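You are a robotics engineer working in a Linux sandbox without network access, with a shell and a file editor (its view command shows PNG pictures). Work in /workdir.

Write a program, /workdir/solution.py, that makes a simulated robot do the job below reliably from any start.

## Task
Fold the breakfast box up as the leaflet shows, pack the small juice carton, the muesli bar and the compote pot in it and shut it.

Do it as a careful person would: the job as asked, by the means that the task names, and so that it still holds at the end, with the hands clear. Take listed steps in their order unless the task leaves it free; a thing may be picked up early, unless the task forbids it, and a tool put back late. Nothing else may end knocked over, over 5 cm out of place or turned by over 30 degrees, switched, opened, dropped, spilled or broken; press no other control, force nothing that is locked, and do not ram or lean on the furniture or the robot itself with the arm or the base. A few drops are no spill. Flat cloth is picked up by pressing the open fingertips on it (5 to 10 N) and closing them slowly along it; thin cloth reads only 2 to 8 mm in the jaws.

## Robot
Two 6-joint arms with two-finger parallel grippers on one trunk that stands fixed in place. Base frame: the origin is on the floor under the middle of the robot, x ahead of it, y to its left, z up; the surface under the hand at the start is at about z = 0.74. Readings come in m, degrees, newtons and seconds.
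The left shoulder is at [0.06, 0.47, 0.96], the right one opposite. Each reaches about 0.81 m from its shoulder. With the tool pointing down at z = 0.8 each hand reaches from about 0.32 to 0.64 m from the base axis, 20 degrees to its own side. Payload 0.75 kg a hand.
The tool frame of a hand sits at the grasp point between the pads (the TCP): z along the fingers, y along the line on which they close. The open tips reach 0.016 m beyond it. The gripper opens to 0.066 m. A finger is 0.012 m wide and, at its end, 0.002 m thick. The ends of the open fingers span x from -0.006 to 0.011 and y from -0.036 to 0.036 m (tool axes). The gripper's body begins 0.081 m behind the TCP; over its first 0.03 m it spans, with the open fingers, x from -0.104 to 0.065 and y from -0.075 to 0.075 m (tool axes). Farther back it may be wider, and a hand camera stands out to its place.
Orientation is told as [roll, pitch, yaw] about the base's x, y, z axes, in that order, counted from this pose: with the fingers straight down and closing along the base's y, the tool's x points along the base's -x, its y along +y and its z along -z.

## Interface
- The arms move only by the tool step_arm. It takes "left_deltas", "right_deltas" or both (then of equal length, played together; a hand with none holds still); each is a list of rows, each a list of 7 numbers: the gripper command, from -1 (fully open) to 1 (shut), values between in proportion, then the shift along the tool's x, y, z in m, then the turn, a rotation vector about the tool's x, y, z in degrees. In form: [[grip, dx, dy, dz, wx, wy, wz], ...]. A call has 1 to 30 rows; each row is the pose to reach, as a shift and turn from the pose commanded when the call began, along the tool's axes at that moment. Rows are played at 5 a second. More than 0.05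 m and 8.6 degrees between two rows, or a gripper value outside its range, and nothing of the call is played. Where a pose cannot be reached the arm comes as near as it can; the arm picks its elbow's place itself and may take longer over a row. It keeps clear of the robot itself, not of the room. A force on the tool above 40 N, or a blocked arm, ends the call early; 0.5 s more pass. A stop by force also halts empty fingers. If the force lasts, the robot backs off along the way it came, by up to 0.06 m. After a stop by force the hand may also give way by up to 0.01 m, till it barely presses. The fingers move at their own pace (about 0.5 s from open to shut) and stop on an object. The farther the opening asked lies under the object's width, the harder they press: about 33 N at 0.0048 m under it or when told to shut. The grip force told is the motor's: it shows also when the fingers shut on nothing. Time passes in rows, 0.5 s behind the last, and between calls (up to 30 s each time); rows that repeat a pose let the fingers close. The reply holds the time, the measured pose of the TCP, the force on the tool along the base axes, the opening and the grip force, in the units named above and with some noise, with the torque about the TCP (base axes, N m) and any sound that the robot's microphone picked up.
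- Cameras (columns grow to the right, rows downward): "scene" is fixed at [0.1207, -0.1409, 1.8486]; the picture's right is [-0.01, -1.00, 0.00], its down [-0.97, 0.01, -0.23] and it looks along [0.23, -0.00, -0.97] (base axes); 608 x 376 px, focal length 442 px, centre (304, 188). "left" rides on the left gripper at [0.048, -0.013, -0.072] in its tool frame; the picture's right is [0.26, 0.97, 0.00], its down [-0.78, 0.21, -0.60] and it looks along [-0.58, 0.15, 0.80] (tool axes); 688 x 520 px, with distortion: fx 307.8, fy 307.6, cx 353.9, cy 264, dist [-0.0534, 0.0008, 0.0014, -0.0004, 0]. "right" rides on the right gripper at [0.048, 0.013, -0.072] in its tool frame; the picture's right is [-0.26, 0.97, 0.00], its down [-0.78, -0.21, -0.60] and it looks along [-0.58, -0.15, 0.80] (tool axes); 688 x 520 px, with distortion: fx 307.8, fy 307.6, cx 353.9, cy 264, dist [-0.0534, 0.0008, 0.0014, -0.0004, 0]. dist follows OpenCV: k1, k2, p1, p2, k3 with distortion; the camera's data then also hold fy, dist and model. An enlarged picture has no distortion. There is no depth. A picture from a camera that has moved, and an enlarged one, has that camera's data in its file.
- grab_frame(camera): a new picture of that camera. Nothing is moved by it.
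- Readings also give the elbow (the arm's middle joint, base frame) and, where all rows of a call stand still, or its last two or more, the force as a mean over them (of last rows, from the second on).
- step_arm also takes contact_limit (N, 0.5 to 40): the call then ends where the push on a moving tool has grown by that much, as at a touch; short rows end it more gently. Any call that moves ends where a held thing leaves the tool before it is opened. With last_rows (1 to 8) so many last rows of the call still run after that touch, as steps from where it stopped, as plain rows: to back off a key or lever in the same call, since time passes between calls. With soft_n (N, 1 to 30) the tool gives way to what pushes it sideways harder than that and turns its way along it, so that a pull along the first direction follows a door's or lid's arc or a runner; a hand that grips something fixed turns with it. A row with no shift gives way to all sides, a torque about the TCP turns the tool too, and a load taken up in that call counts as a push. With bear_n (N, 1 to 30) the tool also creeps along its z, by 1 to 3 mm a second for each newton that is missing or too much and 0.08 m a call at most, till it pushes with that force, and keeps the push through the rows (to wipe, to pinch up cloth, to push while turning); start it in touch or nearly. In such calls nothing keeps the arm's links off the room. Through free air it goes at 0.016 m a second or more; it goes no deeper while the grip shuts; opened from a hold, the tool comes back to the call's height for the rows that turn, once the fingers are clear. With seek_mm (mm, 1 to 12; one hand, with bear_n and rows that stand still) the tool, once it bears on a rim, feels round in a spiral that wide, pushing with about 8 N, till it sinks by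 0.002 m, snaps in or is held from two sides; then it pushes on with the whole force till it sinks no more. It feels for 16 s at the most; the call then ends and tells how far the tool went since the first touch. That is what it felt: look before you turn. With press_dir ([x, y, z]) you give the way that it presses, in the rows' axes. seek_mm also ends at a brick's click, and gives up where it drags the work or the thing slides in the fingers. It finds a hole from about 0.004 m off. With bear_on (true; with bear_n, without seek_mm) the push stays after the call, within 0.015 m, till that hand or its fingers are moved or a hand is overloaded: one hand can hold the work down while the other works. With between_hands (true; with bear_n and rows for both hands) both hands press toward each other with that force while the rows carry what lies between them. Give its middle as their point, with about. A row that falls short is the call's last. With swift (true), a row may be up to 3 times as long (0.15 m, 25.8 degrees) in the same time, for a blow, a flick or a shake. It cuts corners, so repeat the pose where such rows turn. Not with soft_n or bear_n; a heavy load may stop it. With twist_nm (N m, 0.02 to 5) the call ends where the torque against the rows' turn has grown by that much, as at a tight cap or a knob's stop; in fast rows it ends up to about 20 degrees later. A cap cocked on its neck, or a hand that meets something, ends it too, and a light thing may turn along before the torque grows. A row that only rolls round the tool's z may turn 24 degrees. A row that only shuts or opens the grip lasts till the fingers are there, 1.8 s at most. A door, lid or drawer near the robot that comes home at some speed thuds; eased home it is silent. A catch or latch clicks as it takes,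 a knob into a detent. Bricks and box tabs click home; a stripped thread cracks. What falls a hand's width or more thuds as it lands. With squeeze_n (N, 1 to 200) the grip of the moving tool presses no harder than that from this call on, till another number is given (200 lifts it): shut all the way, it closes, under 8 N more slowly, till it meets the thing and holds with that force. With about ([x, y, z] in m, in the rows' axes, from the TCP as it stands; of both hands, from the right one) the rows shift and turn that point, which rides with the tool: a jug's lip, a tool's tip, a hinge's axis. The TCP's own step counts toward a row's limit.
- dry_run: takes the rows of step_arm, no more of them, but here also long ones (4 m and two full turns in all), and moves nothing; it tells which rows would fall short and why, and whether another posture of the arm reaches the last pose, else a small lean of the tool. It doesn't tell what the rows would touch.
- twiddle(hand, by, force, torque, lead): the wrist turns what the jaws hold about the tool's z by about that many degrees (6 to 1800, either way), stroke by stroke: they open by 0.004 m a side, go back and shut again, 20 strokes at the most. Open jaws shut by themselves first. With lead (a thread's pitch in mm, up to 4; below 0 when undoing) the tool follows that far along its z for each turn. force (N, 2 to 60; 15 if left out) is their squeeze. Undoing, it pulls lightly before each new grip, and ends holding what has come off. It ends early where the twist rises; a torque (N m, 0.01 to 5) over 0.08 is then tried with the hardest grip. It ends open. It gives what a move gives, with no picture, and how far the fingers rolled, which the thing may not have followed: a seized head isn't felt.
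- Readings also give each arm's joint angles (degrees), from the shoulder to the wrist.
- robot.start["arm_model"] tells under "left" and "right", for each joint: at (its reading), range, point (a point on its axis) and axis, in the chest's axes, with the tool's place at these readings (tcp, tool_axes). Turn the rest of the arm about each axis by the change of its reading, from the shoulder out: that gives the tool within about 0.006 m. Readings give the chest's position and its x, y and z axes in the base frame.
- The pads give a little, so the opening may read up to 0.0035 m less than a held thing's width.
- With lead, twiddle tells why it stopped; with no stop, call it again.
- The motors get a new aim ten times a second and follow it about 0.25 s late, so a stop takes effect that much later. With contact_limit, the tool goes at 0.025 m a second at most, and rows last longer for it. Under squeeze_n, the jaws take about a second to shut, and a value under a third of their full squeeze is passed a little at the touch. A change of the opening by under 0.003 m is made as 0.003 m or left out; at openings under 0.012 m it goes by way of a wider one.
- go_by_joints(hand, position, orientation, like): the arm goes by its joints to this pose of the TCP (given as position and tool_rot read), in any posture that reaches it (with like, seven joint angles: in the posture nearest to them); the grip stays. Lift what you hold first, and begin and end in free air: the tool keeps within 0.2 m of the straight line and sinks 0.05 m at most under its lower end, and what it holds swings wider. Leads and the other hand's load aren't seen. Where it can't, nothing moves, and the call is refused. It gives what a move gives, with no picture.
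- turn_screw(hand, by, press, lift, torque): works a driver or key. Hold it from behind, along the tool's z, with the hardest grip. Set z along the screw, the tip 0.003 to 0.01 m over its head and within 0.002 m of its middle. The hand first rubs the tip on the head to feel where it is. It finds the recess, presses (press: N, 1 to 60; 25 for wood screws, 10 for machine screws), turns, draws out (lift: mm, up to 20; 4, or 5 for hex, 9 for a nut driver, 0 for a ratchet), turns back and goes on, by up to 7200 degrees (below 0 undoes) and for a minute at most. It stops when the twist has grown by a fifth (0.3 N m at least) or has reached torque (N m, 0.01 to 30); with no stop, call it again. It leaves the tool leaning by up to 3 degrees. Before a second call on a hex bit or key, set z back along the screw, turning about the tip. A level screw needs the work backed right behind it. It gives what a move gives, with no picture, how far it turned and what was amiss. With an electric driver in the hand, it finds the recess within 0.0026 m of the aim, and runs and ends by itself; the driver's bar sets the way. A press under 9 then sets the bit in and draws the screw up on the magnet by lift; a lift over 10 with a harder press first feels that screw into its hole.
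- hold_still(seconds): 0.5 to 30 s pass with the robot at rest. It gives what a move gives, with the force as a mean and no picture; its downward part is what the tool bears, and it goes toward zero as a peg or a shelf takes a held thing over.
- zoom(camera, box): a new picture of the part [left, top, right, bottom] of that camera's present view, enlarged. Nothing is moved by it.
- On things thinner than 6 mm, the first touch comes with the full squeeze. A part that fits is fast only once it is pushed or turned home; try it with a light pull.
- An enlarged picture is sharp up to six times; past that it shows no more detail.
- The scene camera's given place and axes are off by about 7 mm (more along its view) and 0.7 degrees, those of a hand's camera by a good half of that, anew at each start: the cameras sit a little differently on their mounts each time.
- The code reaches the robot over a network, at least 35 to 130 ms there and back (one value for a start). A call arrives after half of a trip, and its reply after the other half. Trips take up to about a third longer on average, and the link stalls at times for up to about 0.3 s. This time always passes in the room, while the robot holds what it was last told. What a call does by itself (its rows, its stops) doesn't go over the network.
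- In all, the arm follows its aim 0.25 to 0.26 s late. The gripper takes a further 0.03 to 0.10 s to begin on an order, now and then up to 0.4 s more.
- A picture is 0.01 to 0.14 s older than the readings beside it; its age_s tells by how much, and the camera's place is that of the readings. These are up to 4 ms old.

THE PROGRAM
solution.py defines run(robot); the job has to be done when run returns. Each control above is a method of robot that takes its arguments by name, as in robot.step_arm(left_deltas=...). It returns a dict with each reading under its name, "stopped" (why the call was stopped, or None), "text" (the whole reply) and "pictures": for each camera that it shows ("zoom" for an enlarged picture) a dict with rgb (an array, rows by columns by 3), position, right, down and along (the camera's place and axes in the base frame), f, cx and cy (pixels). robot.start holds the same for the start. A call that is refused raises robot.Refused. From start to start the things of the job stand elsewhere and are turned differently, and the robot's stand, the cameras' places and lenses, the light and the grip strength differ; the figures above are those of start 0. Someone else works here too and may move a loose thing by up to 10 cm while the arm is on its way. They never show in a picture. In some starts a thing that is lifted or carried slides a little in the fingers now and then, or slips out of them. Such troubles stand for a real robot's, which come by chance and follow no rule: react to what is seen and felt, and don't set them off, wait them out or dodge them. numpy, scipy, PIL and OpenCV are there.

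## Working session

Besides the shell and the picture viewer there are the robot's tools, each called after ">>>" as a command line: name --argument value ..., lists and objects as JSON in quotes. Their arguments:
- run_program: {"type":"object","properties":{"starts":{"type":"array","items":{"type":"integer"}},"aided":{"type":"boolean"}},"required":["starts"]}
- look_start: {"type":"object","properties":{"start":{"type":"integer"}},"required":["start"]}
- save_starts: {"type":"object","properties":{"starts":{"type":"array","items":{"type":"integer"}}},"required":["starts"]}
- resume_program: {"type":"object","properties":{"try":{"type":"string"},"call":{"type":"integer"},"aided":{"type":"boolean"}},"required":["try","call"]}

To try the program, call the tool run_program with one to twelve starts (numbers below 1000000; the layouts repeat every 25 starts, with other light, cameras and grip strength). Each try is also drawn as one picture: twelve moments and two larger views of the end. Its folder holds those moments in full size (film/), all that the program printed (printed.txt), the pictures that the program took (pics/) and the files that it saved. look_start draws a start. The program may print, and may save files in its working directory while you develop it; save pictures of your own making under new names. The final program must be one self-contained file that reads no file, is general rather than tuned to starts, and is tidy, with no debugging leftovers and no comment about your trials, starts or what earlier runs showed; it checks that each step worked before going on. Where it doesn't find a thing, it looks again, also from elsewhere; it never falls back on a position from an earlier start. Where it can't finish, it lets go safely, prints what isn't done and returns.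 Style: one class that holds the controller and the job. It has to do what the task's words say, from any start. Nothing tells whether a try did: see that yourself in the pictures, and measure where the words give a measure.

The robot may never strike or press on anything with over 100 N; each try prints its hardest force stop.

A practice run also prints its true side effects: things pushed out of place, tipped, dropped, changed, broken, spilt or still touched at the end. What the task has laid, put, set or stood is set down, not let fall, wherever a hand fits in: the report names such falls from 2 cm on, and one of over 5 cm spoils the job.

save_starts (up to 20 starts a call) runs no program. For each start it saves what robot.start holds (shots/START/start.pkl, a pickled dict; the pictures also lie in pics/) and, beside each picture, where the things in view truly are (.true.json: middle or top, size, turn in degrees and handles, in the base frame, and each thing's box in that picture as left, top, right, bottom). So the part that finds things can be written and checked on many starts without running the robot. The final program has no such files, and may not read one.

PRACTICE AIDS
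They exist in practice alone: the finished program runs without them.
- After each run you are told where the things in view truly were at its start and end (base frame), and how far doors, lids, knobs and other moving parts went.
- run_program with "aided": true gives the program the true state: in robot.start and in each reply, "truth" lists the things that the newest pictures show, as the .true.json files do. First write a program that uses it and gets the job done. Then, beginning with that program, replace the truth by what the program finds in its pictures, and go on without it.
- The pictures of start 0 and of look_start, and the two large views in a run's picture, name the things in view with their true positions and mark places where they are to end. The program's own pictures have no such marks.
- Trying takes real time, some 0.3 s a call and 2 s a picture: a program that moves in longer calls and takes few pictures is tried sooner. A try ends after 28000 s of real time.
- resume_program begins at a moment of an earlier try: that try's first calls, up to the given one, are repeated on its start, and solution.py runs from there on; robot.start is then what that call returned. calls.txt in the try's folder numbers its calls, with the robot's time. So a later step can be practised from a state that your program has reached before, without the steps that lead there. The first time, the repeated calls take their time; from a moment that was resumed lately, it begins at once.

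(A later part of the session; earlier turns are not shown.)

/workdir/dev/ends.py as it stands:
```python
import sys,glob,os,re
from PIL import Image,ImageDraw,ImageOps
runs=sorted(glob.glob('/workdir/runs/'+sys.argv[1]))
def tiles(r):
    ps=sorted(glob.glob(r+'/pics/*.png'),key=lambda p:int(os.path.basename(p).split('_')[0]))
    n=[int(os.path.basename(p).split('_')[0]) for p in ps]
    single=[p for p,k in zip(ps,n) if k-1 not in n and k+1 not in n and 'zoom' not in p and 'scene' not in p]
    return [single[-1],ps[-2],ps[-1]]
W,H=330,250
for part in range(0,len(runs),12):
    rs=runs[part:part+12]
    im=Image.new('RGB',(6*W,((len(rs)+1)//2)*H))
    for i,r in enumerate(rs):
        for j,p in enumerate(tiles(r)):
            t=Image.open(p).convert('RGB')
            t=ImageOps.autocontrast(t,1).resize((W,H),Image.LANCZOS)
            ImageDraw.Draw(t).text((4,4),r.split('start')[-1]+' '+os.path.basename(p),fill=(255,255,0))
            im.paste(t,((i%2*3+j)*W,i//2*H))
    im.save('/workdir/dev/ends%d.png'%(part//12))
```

>>> run_program --starts '[300,302,305,306,309,311,313,316,317,318,322,323]' --aided false

```text
start 300: the program ran to its end; ended at 915 s after 547 calls; force stops 0; side effects: none; picture: runs/083_start300/film.png
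truly, at the start (base frame, m): breakfast box middle [0.292, -0.204, 0.741], turned -116.0 degrees; small juice carton middle [0.383, -0.514, 0.756], turned -114.0 degrees; breakfast box inside top [0.295, -0.206, 0.742], turned -116.0 degrees; muesli bar middle [0.317, 0.365, 0.749], turned -145.0 degrees; compote pot middle [0.611, -0.244, 0.757], turned 164.0 degrees; breakfast box left front ear middle [0.272, -0.05, 0.741], turned to -0.0 degrees (shut 90.0, open 0.0); breakfast box left inner wall middle [0.379, -0.027, 0.741], turned to 0.0 degrees (shut 90.0, open 0.0); breakfast box left wall top middle [0.365, -0.055, 0.741], turned to 0.0 degrees (shut 90.0, open 0.0); breakfast box left outer wall middle [0.351, -0.083, 0.741], turned to 0.0 degrees (shut 90.0, open 0.0); breakfast box front wall middle [0.214, -0.165, 0.741], turned to 0.0 degrees (shut 90.0, open 0.0); breakfast box left back ear middle [0.426, -0.126, 0.741], turned to 0.0 degrees (shut 90.0, open 0.0); breakfast box back wall middle [0.37, -0.243, 0.741], turned to -0.0 degrees (shut 90.0, open 0.0); breakfast box right lid wing middle [0.397, -0.389, 0.741], turned to 0.0 degrees (shut 90.0, open 0.0); breakfast box right back ear middle [0.312, -0.358, 0.741], turned to 0.0 degrees (shut 90.0, open 0.0); breakfast box left lid wing middle [0.502, -0.175, 0.741], turned to 0.0 degrees (shut 90.0, open 0.0); breakfast box right inner wall middle [0.205, -0.381, 0.741], turned to 0.0 degrees (shut 90.0, open 0.0)
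truly, at the end (base frame, m): breakfast box right wall top middle [0.346, -0.121, 0.799], turned to 88.5 degrees (shut 90.0, open 0.0); breakfast box right outer wall middle [0.346, -0.123, 0.77], turned to 89.5 degrees (shut 90.0, open 0.0); breakfast box right inner wall middle [0.346, -0.118, 0.771], turned to 90.8 degrees (shut 90.0, open 0.0); breakfast box right lid wing middle [0.345, -0.114, 0.775], turned to 90.6 degrees (shut 90.0, open 0.0); breakfast box left wall top middle [0.35, 0.087, 0.799], turned to 88.8 degrees (shut 90.0, open 0.0); breakfast box left outer wall middle [0.35, 0.089, 0.77], turned to 89.6 degrees (shut 90.0, open 0.0); breakfast box left inner wall middle [0.35, 0.084, 0.77], turned to 90.9 degrees (shut 90.0, open 0.0)
truly, parts that move: breakfast box left front ear turns from 90 (shut) to 0 (open) degrees: -0 at the start, -17.3 to 160 on the way, 89.5 at the end; breakfast box left inner wall turns from 90 (shut) to 0 (open) degrees: 0 at the start, 0 to 105.5 on the way, 90.9 at the end; breakfast box left wall top turns from 90 (shut) to 0 (open) degrees: 0 at the start, 0 to 103.4 on the way, 88.8 at the end; breakfast box left outer wall turns from 90 (shut) to 0 (open) degrees: 0 at the start, 0 to 90.7 on the way, 89.6 at the end; breakfast box front wall turns from 90 (shut) to 0 (open) degrees: 0 at the start, 0 to 148.8 on the way, 89.3 at the end; breakfast box left back ear turns from 90 (shut) to 0 (open) degrees: 0 at the start, -18 to 159.9 on the way, 89.5 at the end; breakfast box back wall turns from 90 (shut) to 0 (open) degrees: -0 at the start, -0 to 148.4 on the way, 91.1 at the end; breakfast box right lid wing turns from 90 (shut) to 0 (open) degrees: 0 at the start, 0 to 172 on the way, 90.6 at the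 end
The box is folded, packed and shut.

start 302: the program ran to its end; ended at 1168 s after 775 calls; force stops 0; side effects: none; picture: runs/083_start302/film.png
truly, at the start (base frame, m): breakfast box middle [0.319, 0.108, 0.741], turned -57.0 degrees; small juice carton middle [0.495, -0.398, 0.756], turned 71.0 degrees; breakfast box inside top [0.323, 0.11, 0.742], turned -57.0 degrees; muesli bar middle [0.489, 0.377, 0.75], turned -97.0 degrees; compote pot middle [0.537, -0.215, 0.757], turned 0.0 degrees; breakfast box right front ear middle [0.317, -0.047, 0.741], turned to -0.0 degrees (shut 90.0, open 0.0); breakfast box right inner wall middle [0.426, -0.057, 0.741], turned to -0.0 degrees (shut 90.0, open 0.0); breakfast box right wall top middle [0.41, -0.032, 0.741], turned to -0.0 degrees (shut 90.0, open 0.0); breakfast box right outer wall middle [0.393, -0.005, 0.741], turned to -0.0 degrees (shut 90.0, open 0.0); breakfast box back wall middle [0.393, 0.156, 0.741], turned to -0.0 degrees (shut 90.0, open 0.0); breakfast box left outer wall middle [0.246, 0.222, 0.741], turned to 0.0 degrees (shut 90.0, open 0.0); breakfast box left back ear middle [0.322, 0.263, 0.741], turned to 0.0 degrees (shut 90.0, open 0.0); breakfast box left wall top middle [0.229, 0.248, 0.741], turned to -0.0 degrees (shut 90.0, open 0.0); breakfast box front wall middle [0.246, 0.061, 0.741], turned to 0.0 degrees (shut 90.0, open 0.0); breakfast box left front ear middle [0.177, 0.17, 0.741], turned to -0.0 degrees (shut 90.0, open 0.0); breakfast box left inner wall middle [0.213, 0.274, 0.741], turned to 0.0 degrees (shut 90.0, open 0.0)
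truly, at the end (base frame, m): breakfast box middle [0.361, -0.019, 0.741], turned -87.0 degrees; small juice carton middle [0.334, 0.012, 0.758], turned -87.0 degrees; breakfast box inside top [0.365, -0.019, 0.742], turned -87.0 degrees; muesli bar middle [0.397, 0.014, 0.751], turned 93.0 degrees; compote pot middle [0.363, -0.066, 0.767], turned -120.0 degrees; breakfast box right wall top middle [0.366, -0.123, 0.799], turned to 90.5 degrees (shut 90.0, open 0.0); breakfast box right front ear middle [0.334, -0.124, 0.768], turned to 89.5 degrees (shut 90.0, open 0.0); breakfast box right outer wall middle [0.366, -0.125, 0.77], turned to 89.6 degrees (shut 90.0, open 0.0); breakfast box right inner wall middle [0.366, -0.12, 0.77], turned to 89.9 degrees (shut 90.0, open 0.0); breakfast box right lid wing middle [0.442, -0.108, 0.86], turned to 101.9 degrees (shut 90.0, open 0.0); breakfast box right back ear middle [0.399, -0.121, 0.769], turned to 89.5 degrees (shut 90.0, open 0.0); breakfast box left wall top middle [0.355, 0.085, 0.799], turned to 88.6 degrees (shut 90.0, open 0.0); breakfast box left outer wall middle [0.355, 0.087, 0.77], turned to 89.6 degrees (shut 90.0, open 0.0)
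truly, parts that move: breakfast box right front ear turns from 90 (shut) to 0 (open) degrees: -0 at the start, -28.5 to 154.3 on the way, 89.5 at the end; breakfast box right inner wall turns from 90 (shut) to 0 (open) degrees: -0 at the start, -0 to 101.3 on the way, 89.9 at the end; breakfast box right wall top turns from 90 (shut) to 0 (open) degrees: -0 at the start, -0 to 103.1 on the way, 90.5 at the end; breakfast box right outer wall turns from 90 (shut) to 0 (open) degrees: -0 at the start, -0 to 90.7 on the way, 89.6 at the end; breakfast box back wall turns from 90 (shut) to 0 (open) degrees: -0 at the start, -0 to 148.9 on the way, 89.5 at the end; breakfast box left outer wall turns from 90 (shut) to 0 (open) degrees: 0 at the start, -0.1 to 90.5 on the way, 89.6 at the end; breakfast box left back ear turns from 90 (shut) to 0 (open) degrees: 0 at the start, -18.9 to 160.6 on the way, 89.5 at the end; breakfast box left wall top turns from 90 (shut) to 0 (open) degrees: -0 at the start, -0.1 to 103.4 on the way, 88.6 at the end
Trouble: the pot is not where it was seen
Trouble: the pot is not where it was seen
Trouble: the pot is not where it was seen
Trouble: the pot is not where it was seen
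Trouble: the pot is not where it was seen
Not done: pack the pot, square the wings, shut the lid

start 305: the program ran to its end; ended at 953 s after 587 calls; force stops 0; side effects: none; picture: runs/083_start305/film.png
truly, at the start (base frame, m): breakfast box middle [0.3, 0.032, 0.741], turned -90.0 degrees; small juice carton middle [0.351, -0.252, 0.756], turned -28.0 degrees; breakfast box inside top [0.304, 0.032, 0.742], turned -90.0 degrees; muesli bar middle [0.462, 0.355, 0.749], turned -30.0 degrees; compote pot middle [0.572, -0.231, 0.757], turned -72.0 degrees; breakfast box left back ear middle [0.386, 0.161, 0.741], turned to 0.0 degrees (shut 90.0, open 0.0); breakfast box left outer wall middle [0.3, 0.167, 0.741], turned to 0.0 degrees (shut 90.0, open 0.0); breakfast box left wall top middle [0.3, 0.198, 0.741], turned to 0.0 degrees (shut 90.0, open 0.0); breakfast box right inner wall middle [0.3, -0.165, 0.741], turned to 0.0 degrees (shut 90.0, open 0.0); breakfast box left lid wing middle [0.476, 0.151, 0.741], turned to 0.0 degrees (shut 90.0, open 0.0); breakfast box left inner wall middle [0.3, 0.229, 0.741], turned to 0.0 degrees (shut 90.0, open 0.0); breakfast box right wall top middle [0.3, -0.134, 0.741], turned to 0.0 degrees (shut 90.0, open 0.0); breakfast box right back ear middle [0.386, -0.098, 0.741], turned to 0.0 degrees (shut 90.0, open 0.0); breakfast box right outer wall middle [0.3, -0.103, 0.741], turned to 0.0 degrees (shut 90.0, open 0.0); breakfast box back wall middle [0.388, 0.032, 0.741], turned to -0.0 degrees (shut 90.0, open 0.0); breakfast box right lid wing middle [0.476, -0.088, 0.741], turned to 0.0 degrees (shut 90.0, open 0.0)
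truly, at the end (base frame, m): breakfast box right wall top middle [0.349, -0.118, 0.799], turned to 88.4 degrees (shut 90.0, open 0.0); breakfast box right inner wall middle [0.349, -0.116, 0.771], turned to 91.5 degrees (shut 90.0, open 0.0); breakfast box left wall top middle [0.355, 0.089, 0.799], turned to 88.0 degrees (shut 90.0, open 0.0); breakfast box left outer wall middle [0.355, 0.091, 0.77], turned to 89.6 degrees (shut 90.0, open 0.0)
truly, parts that move: breakfast box left back ear turns from 90 (shut) to 0 (open) degrees: 0 at the start, -19.3 to 161.7 on the way, 89.5 at the end; breakfast box left outer wall turns from 90 (shut) to 0 (open) degrees: 0 at the start, 0 to 90.9 on the way, 89.6 at the end; breakfast box left wall top turns from 90 (shut) to 0 (open) degrees: 0 at the start, 0 to 103.3 on the way, 88 at the end; breakfast box right inner wall turns from 90 (shut) to 0 (open) degrees: 0 at the start, 0 to 106.9 on the way, 91.5 at the end; breakfast box left lid wing turns from 90 (shut) to 0 (open) degrees: 0 at the start, 0 to 172 on the way, 91.3 at the end; breakfast box left inner wall turns from 90 (shut) to 0 (open) degrees: 0 at the start, 0 to 104.1 on the way, 91.8 at the end; breakfast box right wall top turns from 90 (shut) to 0 (open) degrees: 0 at the start, 0 to 102.9 on the way, 88.4 at the end; breakfast box right back ear turns from 90 (shut) to 0 (open) degrees: 0 at the start, -29.7 to 163.3 on the way, 89.5 at the end
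The box is folded, packed and shut.

start 306: the program ran to its end; ended at 965 s after 567 calls; force stops 0; side effects: none; picture: runs/083_start306/film.png
truly, at the start (base frame, m): breakfast box middle [0.354, -0.154, 0.741], turned -63.0 degrees; small juice carton middle [0.335, -0.385, 0.756], turned 165.0 degrees; breakfast box inside top [0.358, -0.152, 0.742], turned -63.0 degrees; muesli bar middle [0.554, 0.322, 0.749], turned -81.0 degrees; compote pot middle [0.743, -0.317, 0.757], turned 107.0 degrees; breakfast box left wall top middle [0.28, -0.005, 0.741], turned to 0.0 degrees (shut 90.0, open 0.0); breakfast box left inner wall middle [0.266, 0.022, 0.741], turned to 0.0 degrees (shut 90.0, open 0.0); breakfast box left outer wall middle [0.294, -0.033, 0.741], turned to 0.0 degrees (shut 90.0, open 0.0); breakfast box right front ear middle [0.335, -0.308, 0.741], turned to -0.0 degrees (shut 90.0, open 0.0); breakfast box left back ear middle [0.373, 0.0, 0.741], turned to 0.0 degrees (shut 90.0, open 0.0); breakfast box front wall middle [0.276, -0.193, 0.741], turned to 0.0 degrees (shut 90.0, open 0.0); breakfast box right outer wall middle [0.414, -0.275, 0.741], turned to 0.0 degrees (shut 90.0, open 0.0); breakfast box left front ear middle [0.22, -0.077, 0.741], turned to -0.0 degrees (shut 90.0, open 0.0); breakfast box right wall top middle [0.428, -0.303, 0.741], turned to 0.0 degrees (shut 90.0, open 0.0); breakfast box right inner wall middle [0.442, -0.33, 0.741], turned to 0.0 degrees (shut 90.0, open 0.0); breakfast box right back ear middle [0.489, -0.231, 0.741], turned to 0.0 degrees (shut 90.0, open 0.0)
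truly, at the end (base frame, m): breakfast box right wall top middle [0.352, -0.122, 0.799], turned to 94.9 degrees (shut 90.0, open 0.0); breakfast box right outer wall middle [0.352, -0.125, 0.77], turned to 89.6 degrees (shut 90.0, open 0.0); breakfast box right inner wall middle [0.352, -0.119, 0.77], turned to 84.3 degrees (shut 90.0, open 0.0); breakfast box right lid wing middle [0.351, -0.116, 0.775], turned to 89.1 degrees (shut 90.0, open 0.0); breakfast box left wall top middle [0.348, 0.085, 0.799], turned to 88.5 degrees (shut 90.0, open 0.0)
truly, parts that move: breakfast box left wall top turns from 90 (shut) to 0 (open) degrees: 0 at the start, 0 to 102.9 on the way, 88.5 at the end; breakfast box left inner wall turns from 90 (shut) to 0 (open) degrees: 0 at the start, 0 to 107.3 on the way, 91.2 at the end; breakfast box left outer wall turns from 90 (shut) to 0 (open) degrees: 0 at the start, 0 to 90.8 on the way, 89.6 at the end; breakfast box right front ear turns from 90 (shut) to 0 (open) degrees: -0 at the start, -30.2 to 165 on the way, 89.5 at the end; breakfast box left back ear turns from 90 (shut) to 0 (open) degrees: 0 at the start, -15 to 162.6 on the way, 89.5 at the end; breakfast box front wall turns from 90 (shut) to 0 (open) degrees: 0 at the start, 0 to 148.4 on the way, 89.3 at the end; breakfast box right outer wall turns from 90 (shut) to 0 (open) degrees: 0 at the start, 0 to 90.4 on the way, 89.6 at the end; breakfast box left front ear turns from 90 (shut) to 0 (open) degrees: -0 at the start, -17 to 166.2 on the way, 89.5 at the end
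The box is folded, packed and shut.

start 309: the program ran to its end; ended at 940 s after 558 calls; force stops 0; side effects: none; picture: runs/083_start309/film.png
truly, at the start (base frame, m): breakfast box middle [0.387, -0.212, 0.741], turned -123.0 degrees; small juice carton middle [0.415, -0.454, 0.758], turned 42.0 degrees; breakfast box inside top [0.39, -0.214, 0.742], turned -123.0 degrees; muesli bar middle [0.445, 0.283, 0.749], turned 50.0 degrees; compote pot middle [0.568, -0.319, 0.759], turned -83.0 degrees; breakfast box left front ear middle [0.385, -0.057, 0.741], turned to -0.0 degrees (shut 90.0, open 0.0); breakfast box front wall middle [0.313, -0.164, 0.741], turned to 0.0 degrees (shut 90.0, open 0.0); breakfast box right outer wall middle [0.313, -0.325, 0.741], turned to 0.0 degrees (shut 90.0, open 0.0); breakfast box right back ear middle [0.388, -0.367, 0.741], turned to 0.0 degrees (shut 90.0, open 0.0); breakfast box right wall top middle [0.296, -0.351, 0.741], turned to 0.0 degrees (shut 90.0, open 0.0); breakfast box left outer wall middle [0.46, -0.099, 0.741], turned to -0.0 degrees (shut 90.0, open 0.0); breakfast box right inner wall middle [0.279, -0.377, 0.741], turned to 0.0 degrees (shut 90.0, open 0.0); breakfast box left wall top middle [0.477, -0.072, 0.741], turned to 0.0 degrees (shut 90.0, open 0.0); breakfast box left inner wall middle [0.494, -0.047, 0.741], turned to 0.0 degrees (shut 90.0, open 0.0); breakfast box right front ear middle [0.244, -0.273, 0.741], turned to -0.0 degrees (shut 90.0, open 0.0); breakfast box back wall middle [0.46, -0.26, 0.741], turned to -0.0 degrees (shut 90.0, open 0.0)
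truly, at the end (base frame, m): breakfast box right wall top middle [0.348, -0.124, 0.799], turned to 92.1 degrees (shut 90.0, open 0.0); breakfast box right outer wall middle [0.348, -0.127, 0.77], turned to 89.6 degrees (shut 90.0, open 0.0); breakfast box right inner wall middle [0.348, -0.122, 0.77], turned to 88.1 degrees (shut 90.0, open 0.0); breakfast box left wall top middle [0.352, 0.083, 0.799], turned to 89.0 degrees (shut 90.0, open 0.0); breakfast box left outer wall middle [0.352, 0.085, 0.77], turned to 89.6 degrees (shut 90.0, open 0.0)
truly, parts that move: breakfast box left front ear turns from 90 (shut) to 0 (open) degrees: -0 at the start, -18.2 to 160.2 on the way, 89.5 at the end; breakfast box front wall turns from 90 (shut) to 0 (open) degrees: 0 at the start, 0 to 149.3 on the way, 89.3 at the end; breakfast box right outer wall turns from 90 (shut) to 0 (open) degrees: 0 at the start, 0 to 90.8 on the way, 89.6 at the end; breakfast box right back ear turns from 90 (shut) to 0 (open) degrees: 0 at the start, -29.8 to 165.9 on the way, 89.5 at the end; breakfast box right wall top turns from 90 (shut) to 0 (open) degrees: 0 at the start, 0 to 102.9 on the way, 92.1 at the end; breakfast box left outer wall turns from 90 (shut) to 0 (open) degrees: -0 at the start, -0 to 90.7 on the way, 89.6 at the end; breakfast box right inner wall turns from 90 (shut) to 0 (open) degrees: 0 at the start, 0 to 103.3 on the way, 88.1 at the end; breakfast box left wall top turns from 90 (shut) to 0 (open) degrees: 0 at the start, -0.1 to 103.5 on the way, 89 at the end
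The box is folded, packed and shut.

start 311: the program ran to its end; ended at 923 s after 577 calls; force stops 0; side effects: none; picture: runs/083_start311/film.png
truly, at the start (base frame, m): breakfast box middle [0.369, 0.012, 0.741], turned -58.0 degrees; small juice carton middle [0.333, -0.324, 0.756], turned -178.0 degrees; breakfast box inside top [0.372, 0.014, 0.742], turned -58.0 degrees; muesli bar middle [0.46, 0.474, 0.749], turned -7.0 degrees; compote pot middle [0.57, -0.231, 0.757], turned -2.0 degrees; breakfast box right front ear middle [0.365, -0.143, 0.741], turned to -0.0 degrees (shut 90.0, open 0.0); breakfast box front wall middle [0.295, -0.035, 0.741], turned to 0.0 degrees (shut 90.0, open 0.0); breakfast box right outer wall middle [0.441, -0.103, 0.741], turned to 0.0 degrees (shut 90.0, open 0.0); breakfast box right wall top middle [0.457, -0.129, 0.741], turned to 0.0 degrees (shut 90.0, open 0.0); breakfast box right inner wall middle [0.474, -0.155, 0.741], turned to 0.0 degrees (shut 90.0, open 0.0); breakfast box left wall top middle [0.28, 0.153, 0.741], turned to 0.0 degrees (shut 90.0, open 0.0); breakfast box left outer wall middle [0.297, 0.126, 0.741], turned to 0.0 degrees (shut 90.0, open 0.0); breakfast box left inner wall middle [0.264, 0.179, 0.741], turned to 0.0 degrees (shut 90.0, open 0.0); breakfast box left back ear middle [0.373, 0.167, 0.741], turned to 0.0 degrees (shut 90.0, open 0.0); breakfast box left front ear middle [0.227, 0.075, 0.741], turned to -0.0 degrees (shut 90.0, open 0.0); breakfast box right back ear middle [0.51, -0.052, 0.741], turned to 0.0 degrees (shut 90.0, open 0.0)
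truly, at the end (base frame, m): breakfast box right wall top middle [0.352, -0.123, 0.799], turned to 89.9 degrees (shut 90.0, open 0.0); breakfast box right outer wall middle [0.352, -0.125, 0.77], turned to 89.6 degrees (shut 90.0, open 0.0); breakfast box right inner wall middle [0.352, -0.121, 0.77], turned to 90.4 degrees (shut 90.0, open 0.0); breakfast box left wall top middle [0.358, 0.084, 0.799], turned to 88.7 degrees (shut 90.0, open 0.0); breakfast box left outer wall middle [0.358, 0.087, 0.77], turned to 89.6 degrees (shut 90.0, open 0.0)
truly, parts that move: breakfast box right front ear turns from 90 (shut) to 0 (open) degrees: -0 at the start, -29.9 to 165.1 on the way, 89.5 at the end; breakfast box front wall turns from 90 (shut) to 0 (open) degrees: 0 at the start, 0 to 147.8 on the way, 89.3 at the end; breakfast box right outer wall turns from 90 (shut) to 0 (open) degrees: 0 at the start, 0 to 90.6 on the way, 89.6 at the end; breakfast box right wall top turns from 90 (shut) to 0 (open) degrees: 0 at the start, 0 to 103.6 on the way, 89.9 at the end; breakfast box right inner wall turns from 90 (shut) to 0 (open) degrees: 0 at the start, 0 to 104.2 on the way, 90.4 at the end; breakfast box left wall top turns from 90 (shut) to 0 (open) degrees: 0 at the start, 0 to 103.5 on the way, 88.7 at the end; breakfast box left outer wall turns from 90 (shut) to 0 (open) degrees: 0 at the start, 0 to 90.8 on the way, 89.6 at the end; breakfast box left inner wall turns from 90 (shut) to 0 (open) degrees: 0 at the start, 0 to 106.1 on the way, 91 at the end
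Trouble: the juice is not where it was seen
The box is folded, packed and shut.

start 313: the program ran to its end; ended at 1028 s after 633 calls; force stops 0; side effects: none; picture: runs/083_start313/film.png
truly, at the start (base frame, m): breakfast box middle [0.252, -0.005, 0.741], turned -120.0 degrees; small juice carton middle [0.6, -0.286, 0.756], turned -121.0 degrees; breakfast box inside top [0.255, -0.007, 0.742], turned -120.0 degrees; muesli bar middle [0.463, 0.339, 0.749], turned 82.0 degrees; compote pot middle [0.464, -0.227, 0.759], turned 115.0 degrees; breakfast box right lid wing middle [0.343, -0.197, 0.741], turned to 0.0 degrees (shut 90.0, open 0.0); breakfast box lid middle [0.402, -0.093, 0.741], turned to 0.0 degrees (shut 90.0, open 0.0); breakfast box right back ear middle [0.261, -0.16, 0.741], turned to 0.0 degrees (shut 90.0, open 0.0); breakfast box tuck flap middle [0.474, -0.135, 0.741], turned to -0.0 degrees (shut 90.0, open 0.0); breakfast box back wall middle [0.327, -0.049, 0.741], turned to -0.0 degrees (shut 90.0, open 0.0); breakfast box right outer wall middle [0.184, -0.121, 0.741], turned to 0.0 degrees (shut 90.0, open 0.0); breakfast box left lid wing middle [0.464, 0.009, 0.741], turned to -0.0 degrees (shut 90.0, open 0.0); breakfast box left outer wall middle [0.32, 0.112, 0.741], turned to -0.0 degrees (shut 90.0, open 0.0); breakfast box left front ear middle [0.243, 0.15, 0.741], turned to -0.0 degrees (shut 90.0, open 0.0); breakfast box left wall top middle [0.336, 0.139, 0.741], turned to -0.0 degrees (shut 90.0, open 0.0); breakfast box front wall middle [0.177, 0.039, 0.741], turned to 0.0 degrees (shut 90.0, open 0.0)
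truly, at the end (base frame, m): breakfast box right wall top middle [0.35, -0.127, 0.799], turned to 94.8 degrees (shut 90.0, open 0.0); breakfast box right outer wall middle [0.35, -0.129, 0.77], turned to 89.6 degrees (shut 90.0, open 0.0); breakfast box right inner wall middle [0.35, -0.124, 0.77], turned to 84.4 degrees (shut 90.0, open 0.0); breakfast box left wall top middle [0.355, 0.081, 0.799], turned to 88.6 degrees (shut 90.0, open 0.0)
truly, parts that move: breakfast box right lid wing turns from 90 (shut) to 0 (open) degrees: 0 at the start, 0 to 172 on the way, 92.5 at the end; breakfast box lid turns from 90 (shut) to 0 (open) degrees: 0 at the start, -63.2 to 90.8 on the way, 90.8 at the end; breakfast box right back ear turns from 90 (shut) to 0 (open) degrees: 0 at the start, -30.5 to 164.2 on the way, 89.5 at the end; breakfast box tuck flap turns from 90 (shut) to 0 (open) degrees: -0 at the start, -0.1 to 129.1 on the way, 88.8 at the end; breakfast box back wall turns from 90 (shut) to 0 (open) degrees: -0 at the start, -0 to 148.7 on the way, 91.3 at the end; breakfast box right outer wall turns from 90 (shut) to 0 (open) degrees: 0 at the start, 0 to 90.5 on the way, 89.6 at the end; breakfast box left lid wing turns from 90 (shut) to 0 (open) degrees: -0 at the start, -0 to 172 on the way, 90.9 at the end; breakfast box left outer wall turns from 90 (shut) to 0 (open) degrees: -0 at the start, -0 to 90.9 on the way, 89.6 at the end
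Trouble: the juice is not where it was seen
The box is folded, packed and shut.

start 316: the program ran to its end; ended at 899 s after 548 calls; force stops 0; side effects: none; picture: runs/083_start316/film.png
truly, at the start (base frame, m): breakfast box middle [0.296, -0.071, 0.741], turned -130.0 degrees; small juice carton middle [0.354, -0.313, 0.758], turned 31.0 degrees; breakfast box inside top [0.299, -0.074, 0.742], turned -130.0 degrees; muesli bar middle [0.56, 0.36, 0.749], turned 50.0 degrees; compote pot middle [0.48, -0.376, 0.757], turned -147.0 degrees; breakfast box left front ear middle [0.313, 0.083, 0.741], turned to -0.0 degrees (shut 90.0, open 0.0); breakfast box left outer wall middle [0.382, 0.032, 0.741], turned to -0.0 degrees (shut 90.0, open 0.0); breakfast box left wall top middle [0.402, 0.056, 0.741], turned to -0.0 degrees (shut 90.0, open 0.0); breakfast box left inner wall middle [0.422, 0.08, 0.741], turned to -0.0 degrees (shut 90.0, open 0.0); breakfast box left back ear middle [0.444, -0.027, 0.741], turned to -0.0 degrees (shut 90.0, open 0.0); breakfast box front wall middle [0.229, -0.015, 0.741], turned to 0.0 degrees (shut 90.0, open 0.0); breakfast box back wall middle [0.363, -0.128, 0.741], turned to 0.0 degrees (shut 90.0, open 0.0); breakfast box right lid wing middle [0.354, -0.276, 0.741], turned to -0.0 degrees (shut 90.0, open 0.0); breakfast box left lid wing middle [0.507, -0.093, 0.741], turned to 0.0 degrees (shut 90.0, open 0.0); breakfast box tuck flap middle [0.493, -0.236, 0.741], turned to 0.0 degrees (shut 90.0, open 0.0); breakfast box lid middle [0.429, -0.183, 0.741], turned to -0.0 degrees (shut 90.0, open 0.0)
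truly, at the end (base frame, m): breakfast box right wall top middle [0.348, -0.124, 0.799], turned to 93.4 degrees (shut 90.0, open 0.0); breakfast box right front ear middle [0.315, -0.123, 0.769], turned to 89.5 degrees (shut 90.0, open 0.0); breakfast box right outer wall middle [0.348, -0.126, 0.77], turned to 89.6 degrees (shut 90.0, open 0.0); breakfast box right inner wall middle [0.348, -0.121, 0.77], turned to 86.8 degrees (shut 90.0, open 0.0); breakfast box right lid wing middle [0.347, -0.117, 0.775], turned to 90.1 degrees (shut 90.0, open 0.0); breakfast box left wall top middle [0.352, 0.084, 0.799], turned to 89.3 degrees (shut 90.0, open 0.0); breakfast box left outer wall middle [0.352, 0.086, 0.77], turned to 89.6 degrees (shut 90.0, open 0.0)
truly, parts that move: breakfast box left front ear turns from 90 (shut) to 0 (open) degrees: -0 at the start, -16.3 to 164.6 on the way, 89.5 at the end; breakfast box left outer wall turns from 90 (shut) to 0 (open) degrees: -0 at the start, -0 to 90.9 on the way, 89.6 at the end; breakfast box left wall top turns from 90 (shut) to 0 (open) degrees: -0 at the start, -0 to 102.7 on the way, 89.3 at the end; breakfast box left inner wall turns from 90 (shut) to 0 (open) degrees: -0 at the start, -0 to 105.5 on the way, 90.4 at the end; breakfast box left back ear turns from 90 (shut) to 0 (open) degrees: -0 at the start, -19.2 to 162 on the way, 89.5 at the end; breakfast box front wall turns from 90 (shut) to 0 (open) degrees: 0 at the start, 0 to 147.8 on the way, 89.2 at the end; breakfast box back wall turns from 90 (shut) to 0 (open) degrees: 0 at the start, 0 to 149.1 on the way, 91.2 at the end; breakfast box right lid wing turns from 90 (shut) to 0 (open) degrees: -0 at the start, -0 to 172 on the way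, 90.1 at the end
The box is folded, packed and shut.

start 317: the program ran to its end; ended at 972 s after 601 calls; force stops 0; side effects: none; picture: runs/083_start317/film.png
truly, at the start (base frame, m): breakfast box middle [0.397, -0.203, 0.741], turned -127.0 degrees; small juice carton middle [0.364, -0.395, 0.758], turned 166.0 degrees; breakfast box inside top [0.4, -0.206, 0.742], turned -127.0 degrees; muesli bar middle [0.434, 0.274, 0.749], turned -38.0 degrees; compote pot middle [0.698, -0.245, 0.757], turned -100.0 degrees; breakfast box left front ear middle [0.407, -0.049, 0.741], turned to -0.0 degrees (shut 90.0, open 0.0); breakfast box front wall middle [0.327, -0.15, 0.741], turned to -0.0 degrees (shut 90.0, open 0.0); breakfast box right back ear middle [0.386, -0.358, 0.741], turned to -0.0 degrees (shut 90.0, open 0.0); breakfast box right lid wing middle [0.464, -0.405, 0.741], turned to 0.0 degrees (shut 90.0, open 0.0); breakfast box right inner wall middle [0.277, -0.36, 0.741], turned to 0.0 degrees (shut 90.0, open 0.0); breakfast box right wall top middle [0.295, -0.335, 0.741], turned to 0.0 degrees (shut 90.0, open 0.0); breakfast box right outer wall middle [0.314, -0.311, 0.741], turned to -0.0 degrees (shut 90.0, open 0.0); breakfast box left outer wall middle [0.479, -0.096, 0.741], turned to -0.0 degrees (shut 90.0, open 0.0); breakfast box left wall top middle [0.498, -0.072, 0.741], turned to -0.0 degrees (shut 90.0, open 0.0); breakfast box left inner wall middle [0.517, -0.047, 0.741], turned to -0.0 degrees (shut 90.0, open 0.0); breakfast box right front ear middle [0.25, -0.254, 0.741], turned to -0.0 degrees (shut 90.0, open 0.0)
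truly, at the end (base frame, m): breakfast box right wall top middle [0.344, -0.119, 0.799], turned to 92.0 degrees (shut 90.0, open 0.0); breakfast box right outer wall middle [0.344, -0.122, 0.77], turned to 89.6 degrees (shut 90.0, open 0.0); breakfast box right inner wall middle [0.344, -0.117, 0.77], turned to 88.3 degrees (shut 90.0, open 0.0); breakfast box left wall top middle [0.352, 0.088, 0.799], turned to 88.1 degrees (shut 90.0, open 0.0); breakfast box left outer wall middle [0.352, 0.09, 0.77], turned to 89.6 degrees (shut 90.0, open 0.0)
truly, parts that move: breakfast box left front ear turns from 90 (shut) to 0 (open) degrees: -0 at the start, -19.2 to 164.6 on the way, 89.5 at the end; breakfast box front wall turns from 90 (shut) to 0 (open) degrees: -0 at the start, -0 to 150 on the way, 89.1 at the end; breakfast box right back ear turns from 90 (shut) to 0 (open) degrees: -0 at the start, -30 to 165 on the way, 89.5 at the end; breakfast box right lid wing turns from 90 (shut) to 0 (open) degrees: 0 at the start, 0 to 172 on the way, 92.3 at the end; breakfast box right inner wall turns from 90 (shut) to 0 (open) degrees: 0 at the start, 0 to 101.8 on the way, 88.3 at the end; breakfast box right wall top turns from 90 (shut) to 0 (open) degrees: 0 at the start, 0 to 102.9 on the way, 92 at the end; breakfast box right outer wall turns from 90 (shut) to 0 (open) degrees: -0 at the start, -0 to 90.5 on the way, 89.6 at the end; breakfast box left outer wall turns from 90 (shut) to 0 (open) degrees: -0 at the start, -0 to 90.9 on the way, 89.6 at the end
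Trouble: the bar is not where it was seen
The box is folded, packed and shut.

start 318: the program ran to its end; ended at 942 s after 580 calls; force stops 0; side effects: none; picture: runs/083_start318/film.png
truly, at the start (base frame, m): breakfast box middle [0.323, -0.047, 0.741], turned -84.0 degrees; small juice carton middle [0.453, -0.272, 0.756], turned -70.0 degrees; breakfast box inside top [0.327, -0.047, 0.742], turned -84.0 degrees; muesli bar middle [0.536, 0.3, 0.749], turned 127.0 degrees; compote pot middle [0.561, -0.174, 0.759], turned 177.0 degrees; breakfast box left outer wall middle [0.308, 0.087, 0.741], turned to -0.0 degrees (shut 90.0, open 0.0); breakfast box left wall top middle [0.305, 0.118, 0.741], turned to -0.0 degrees (shut 90.0, open 0.0); breakfast box left back ear middle [0.394, 0.09, 0.741], turned to -0.0 degrees (shut 90.0, open 0.0); breakfast box left inner wall middle [0.301, 0.149, 0.741], turned to -0.0 degrees (shut 90.0, open 0.0); breakfast box left front ear middle [0.223, 0.072, 0.741], turned to -0.0 degrees (shut 90.0, open 0.0); breakfast box left lid wing middle [0.485, 0.09, 0.741], turned to 0.0 degrees (shut 90.0, open 0.0); breakfast box back wall middle [0.41, -0.038, 0.741], turned to -0.0 degrees (shut 90.0, open 0.0); breakfast box right wall top middle [0.341, -0.213, 0.741], turned to -0.0 degrees (shut 90.0, open 0.0); breakfast box right inner wall middle [0.344, -0.243, 0.741], turned to -0.0 degrees (shut 90.0, open 0.0); breakfast box right outer wall middle [0.338, -0.182, 0.741], turned to -0.0 degrees (shut 90.0, open 0.0); breakfast box front wall middle [0.236, -0.057, 0.741], turned to 0.0 degrees (shut 90.0, open 0.0)
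truly, at the end (base frame, m): breakfast box right wall top middle [0.35, -0.119, 0.799], turned to 95.3 degrees (shut 90.0, open 0.0); breakfast box right outer wall middle [0.35, -0.121, 0.77], turned to 89.6 degrees (shut 90.0, open 0.0); breakfast box right inner wall middle [0.35, -0.116, 0.77], turned to 84.4 degrees (shut 90.0, open 0.0); breakfast box right lid wing middle [0.349, -0.113, 0.775], turned to 89.2 degrees (shut 90.0, open 0.0); breakfast box left wall top middle [0.353, 0.089, 0.799], turned to 88.7 degrees (shut 90.0, open 0.0); breakfast box left outer wall middle [0.353, 0.091, 0.77], turned to 89.6 degrees (shut 90.0, open 0.0); breakfast box left inner wall middle [0.353, 0.086, 0.771], turned to 91.1 degrees (shut 90.0, open 0.0); breakfast box left lid wing middle [0.352, 0.083, 0.775], turned to 88.9 degrees (shut 90.0, open 0.0)
truly, parts that move: breakfast box left outer wall turns from 90 (shut) to 0 (open) degrees: -0 at the start, -0 to 90.9 on the way, 89.6 at the end; breakfast box left wall top turns from 90 (shut) to 0 (open) degrees: -0 at the start, -0 to 103.4 on the way, 88.7 at the end; breakfast box left back ear turns from 90 (shut) to 0 (open) degrees: -0 at the start, -18.9 to 160.4 on the way, 89.5 at the end; breakfast box left inner wall turns from 90 (shut) to 0 (open) degrees: -0 at the start, -0 to 107.5 on the way, 91.1 at the end; breakfast box left front ear turns from 90 (shut) to 0 (open) degrees: -0 at the start, -17.5 to 158.2 on the way, 89.5 at the end; breakfast box left lid wing turns from 90 (shut) to 0 (open) degrees: 0 at the start, 0 to 172 on the way, 88.9 at the end; breakfast box back wall turns from 90 (shut) to 0 (open) degrees: -0 at the start, -0 to 148.9 on the way, 91.1 at the end; breakfast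 box right wall top turns from 90 (shut) to 0 (open) degrees: -0 at the start, -0 to 100.6 on the way, 95.3 at the end
The box is folded, packed and shut.

start 322: the program ran to its end; ended at 886 s after 550 calls; force stops 0; side effects: none; picture: runs/083_start322/film.png
truly, at the start (base frame, m): breakfast box middle [0.32, 0.07, 0.741], turned -69.0 degrees; small juice carton middle [0.461, -0.308, 0.756], turned 28.0 degrees; breakfast box inside top [0.324, 0.072, 0.742], turned -69.0 degrees; muesli bar middle [0.457, 0.353, 0.749], turned -63.0 degrees; compote pot middle [0.523, -0.175, 0.757], turned 175.0 degrees; breakfast box right inner wall middle [0.39, -0.114, 0.741], turned to 0.0 degrees (shut 90.0, open 0.0); breakfast box right wall top middle [0.379, -0.085, 0.741], turned to 0.0 degrees (shut 90.0, open 0.0); breakfast box right outer wall middle [0.368, -0.056, 0.741], turned to 0.0 degrees (shut 90.0, open 0.0); breakfast box right front ear middle [0.285, -0.081, 0.741], turned to -0.0 degrees (shut 90.0, open 0.0); breakfast box right back ear middle [0.446, -0.02, 0.741], turned to 0.0 degrees (shut 90.0, open 0.0); breakfast box left back ear middle [0.355, 0.222, 0.741], turned to 0.0 degrees (shut 90.0, open 0.0); breakfast box left lid wing middle [0.442, 0.244, 0.741], turned to 0.0 degrees (shut 90.0, open 0.0); breakfast box left outer wall middle [0.272, 0.197, 0.741], turned to 0.0 degrees (shut 90.0, open 0.0); breakfast box back wall middle [0.402, 0.101, 0.741], turned to -0.0 degrees (shut 90.0, open 0.0); breakfast box left wall top middle [0.261, 0.226, 0.741], turned to 0.0 degrees (shut 90.0, open 0.0); breakfast box lid middle [0.483, 0.132, 0.741], turned to -0.0 degrees (shut 90.0, open 0.0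)
truly, at the end (base frame, m): breakfast box right wall top middle [0.354, -0.121, 0.799], turned to 95.4 degrees (shut 90.0, open 0.0); breakfast box right front ear middle [0.321, -0.12, 0.769], turned to 89.5 degrees (shut 90.0, open 0.0); breakfast box right outer wall middle [0.354, -0.123, 0.77], turned to 89.6 degrees (shut 90.0, open 0.0); breakfast box right inner wall middle [0.354, -0.118, 0.77], turned to 83.9 degrees (shut 90.0, open 0.0); breakfast box right lid wing middle [0.353, -0.114, 0.775], turned to 90.4 degrees (shut 90.0, open 0.0); breakfast box left wall top middle [0.357, 0.087, 0.799], turned to 88.1 degrees (shut 90.0, open 0.0); breakfast box left outer wall middle [0.357, 0.089, 0.77], turned to 89.6 degrees (shut 90.0, open 0.0)
truly, parts that move: breakfast box right inner wall turns from 90 (shut) to 0 (open) degrees: 0 at the start, 0 to 103.5 on the way, 83.9 at the end; breakfast box right wall top turns from 90 (shut) to 0 (open) degrees: 0 at the start, 0 to 102.8 on the way, 95.4 at the end; breakfast box right outer wall turns from 90 (shut) to 0 (open) degrees: 0 at the start, 0 to 90.5 on the way, 89.6 at the end; breakfast box right front ear turns from 90 (shut) to 0 (open) degrees: -0 at the start, -31.2 to 165.2 on the way, 89.5 at the end; breakfast box right back ear turns from 90 (shut) to 0 (open) degrees: 0 at the start, -28.7 to 165.9 on the way, 89.5 at the end; breakfast box left back ear turns from 90 (shut) to 0 (open) degrees: 0 at the start, -16.8 to 160 on the way, 89.5 at the end; breakfast box left lid wing turns from 90 (shut) to 0 (open) degrees: 0 at the start, 0 to 172 on the way, 94.2 at the end; breakfast box left outer wall turns from 90 (shut) to 0 (open) degrees: 0 at the start, 0 to 90.9 on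 the way, 89.6 at the end
The box is folded, packed and shut.

start 323: the program ran to its end; ended at 886 s after 534 calls; force stops 0; side effects: none; picture: runs/083_start323/film.png
truly, at the start (base frame, m): breakfast box middle [0.289, -0.022, 0.741], turned -90.0 degrees; small juice carton middle [0.425, -0.41, 0.756], turned -33.0 degrees; breakfast box inside top [0.293, -0.022, 0.742], turned -90.0 degrees; muesli bar middle [0.421, 0.18, 0.749], turned 179.0 degrees; compote pot middle [0.422, -0.3, 0.757], turned 109.0 degrees; breakfast box right back ear middle [0.374, -0.152, 0.741], turned to 0.0 degrees (shut 90.0, open 0.0); breakfast box right lid wing middle [0.464, -0.142, 0.741], turned to 0.0 degrees (shut 90.0, open 0.0); breakfast box right inner wall middle [0.287, -0.219, 0.741], turned to 0.0 degrees (shut 90.0, open 0.0); breakfast box right wall top middle [0.287, -0.188, 0.741], turned to 0.0 degrees (shut 90.0, open 0.0); breakfast box left outer wall middle [0.289, 0.113, 0.741], turned to 0.0 degrees (shut 90.0, open 0.0); breakfast box right outer wall middle [0.288, -0.157, 0.741], turned to 0.0 degrees (shut 90.0, open 0.0); breakfast box front wall middle [0.201, -0.021, 0.741], turned to 0.0 degrees (shut 90.0, open 0.0); breakfast box left wall top middle [0.29, 0.145, 0.741], turned to 0.0 degrees (shut 90.0, open 0.0); breakfast box left front ear middle [0.203, 0.108, 0.741], turned to -0.0 degrees (shut 90.0, open 0.0); breakfast box back wall middle [0.376, -0.022, 0.741], turned to -0.0 degrees (shut 90.0, open 0.0); breakfast box left back ear middle [0.375, 0.107, 0.741], turned to 0.0 degrees (shut 90.0, open 0.0)
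truly, at the end (base frame, m): breakfast box middle [0.353, -0.017, 0.741], turned -90.0 degrees; breakfast box right wall top middle [0.354, -0.121, 0.799], turned to 93.7 degrees (shut 90.0, open 0.0); breakfast box right front ear middle [0.321, -0.121, 0.769], turned to 89.5 degrees (shut 90.0, open 0.0); breakfast box right outer wall middle [0.354, -0.123, 0.77], turned to 89.6 degrees (shut 90.0, open 0.0); breakfast box right inner wall middle [0.354, -0.119, 0.77], turned to 86.6 degrees (shut 90.0, open 0.0); breakfast box right lid wing middle [0.352, -0.114, 0.775], turned to 93.7 degrees (shut 90.0, open 0.0); breakfast box left wall top middle [0.352, 0.086, 0.799], turned to 89.2 degrees (shut 90.0, open 0.0); breakfast box left outer wall middle [0.352, 0.089, 0.77], turned to 89.6 degrees (shut 90.0, open 0.0)
truly, parts that move: breakfast box right back ear turns from 90 (shut) to 0 (open) degrees: 0 at the start, -27.2 to 162.9 on the way, 89.5 at the end; breakfast box right lid wing turns from 90 (shut) to 0 (open) degrees: 0 at the start, 0 to 172 on the way, 93.7 at the end; breakfast box right inner wall turns from 90 (shut) to 0 (open) degrees: 0 at the start, 0 to 103.4 on the way, 86.6 at the end; breakfast box right wall top turns from 90 (shut) to 0 (open) degrees: 0 at the start, 0 to 103.3 on the way, 93.7 at the end; breakfast box left outer wall turns from 90 (shut) to 0 (open) degrees: 0 at the start, 0 to 91 on the way, 89.6 at the end; breakfast box right outer wall turns from 90 (shut) to 0 (open) degrees: 0 at the start, 0 to 90.6 on the way, 89.6 at the end; breakfast box front wall turns from 90 (shut) to 0 (open) degrees: 0 at the start, 0 to 148.6 on the way, 89.3 at the end; breakfast box left wall top turns from 90 (shut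) to 0 (open) degrees: 0 at the start, 0 to 103 on the way, 89.2 at the end
The box is folded, packed and shut.
```

```bash
cd /workdir && ls runs/083_start302/ && ls runs/083_start302/pics | tail -60 && cat runs/083_start302/printed.txt | tail -30 && python dev/ends.py '083*' && ls dev/ends*.png
```

```text
calls.txt
film
film.png
pics
printed.txt
solution.py
712_left.json
712_left.png
717_right.json
717_right.png
730_scene.json
730_scene.png
731_zoom.json
731_zoom.png
732_zoom.json
732_zoom.png
735_right.json
735_right.png
738_right.json
738_right.png
741_right.json
741_right.png
744_right.json
744_right.png
747_right.json
747_right.png
751_left.json
751_left.png
754_left.json
754_left.png
757_left.json
757_left.png
760_left.json
760_left.png
763_left.json
763_left.png
768_right.json
768_right.png
781_scene.json
781_scene.png
782_zoom.json
782_zoom.png
783_zoom.json
783_zoom.png
786_right.json
786_right.png
789_right.json
789_right.png
792_right.json
792_right.png
795_right.json
795_right.png
798_right.json
798_right.png
802_left.json
802_left.png
805_left.json
805_left.png
808_left.json
808_left.png
811_left.json
811_left.png
814_left.json
814_left.png
819_right.json
819_right.png
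Trouble: the pot is not where it was seen
Trouble: the pot is not where it was seen
Trouble: the pot is not where it was seen
Trouble: the pot is not where it was seen
Trouble: the pot is not where it was seen
Not done: pack the pot, square the wings, shut the lid
dev/ends0.png
```

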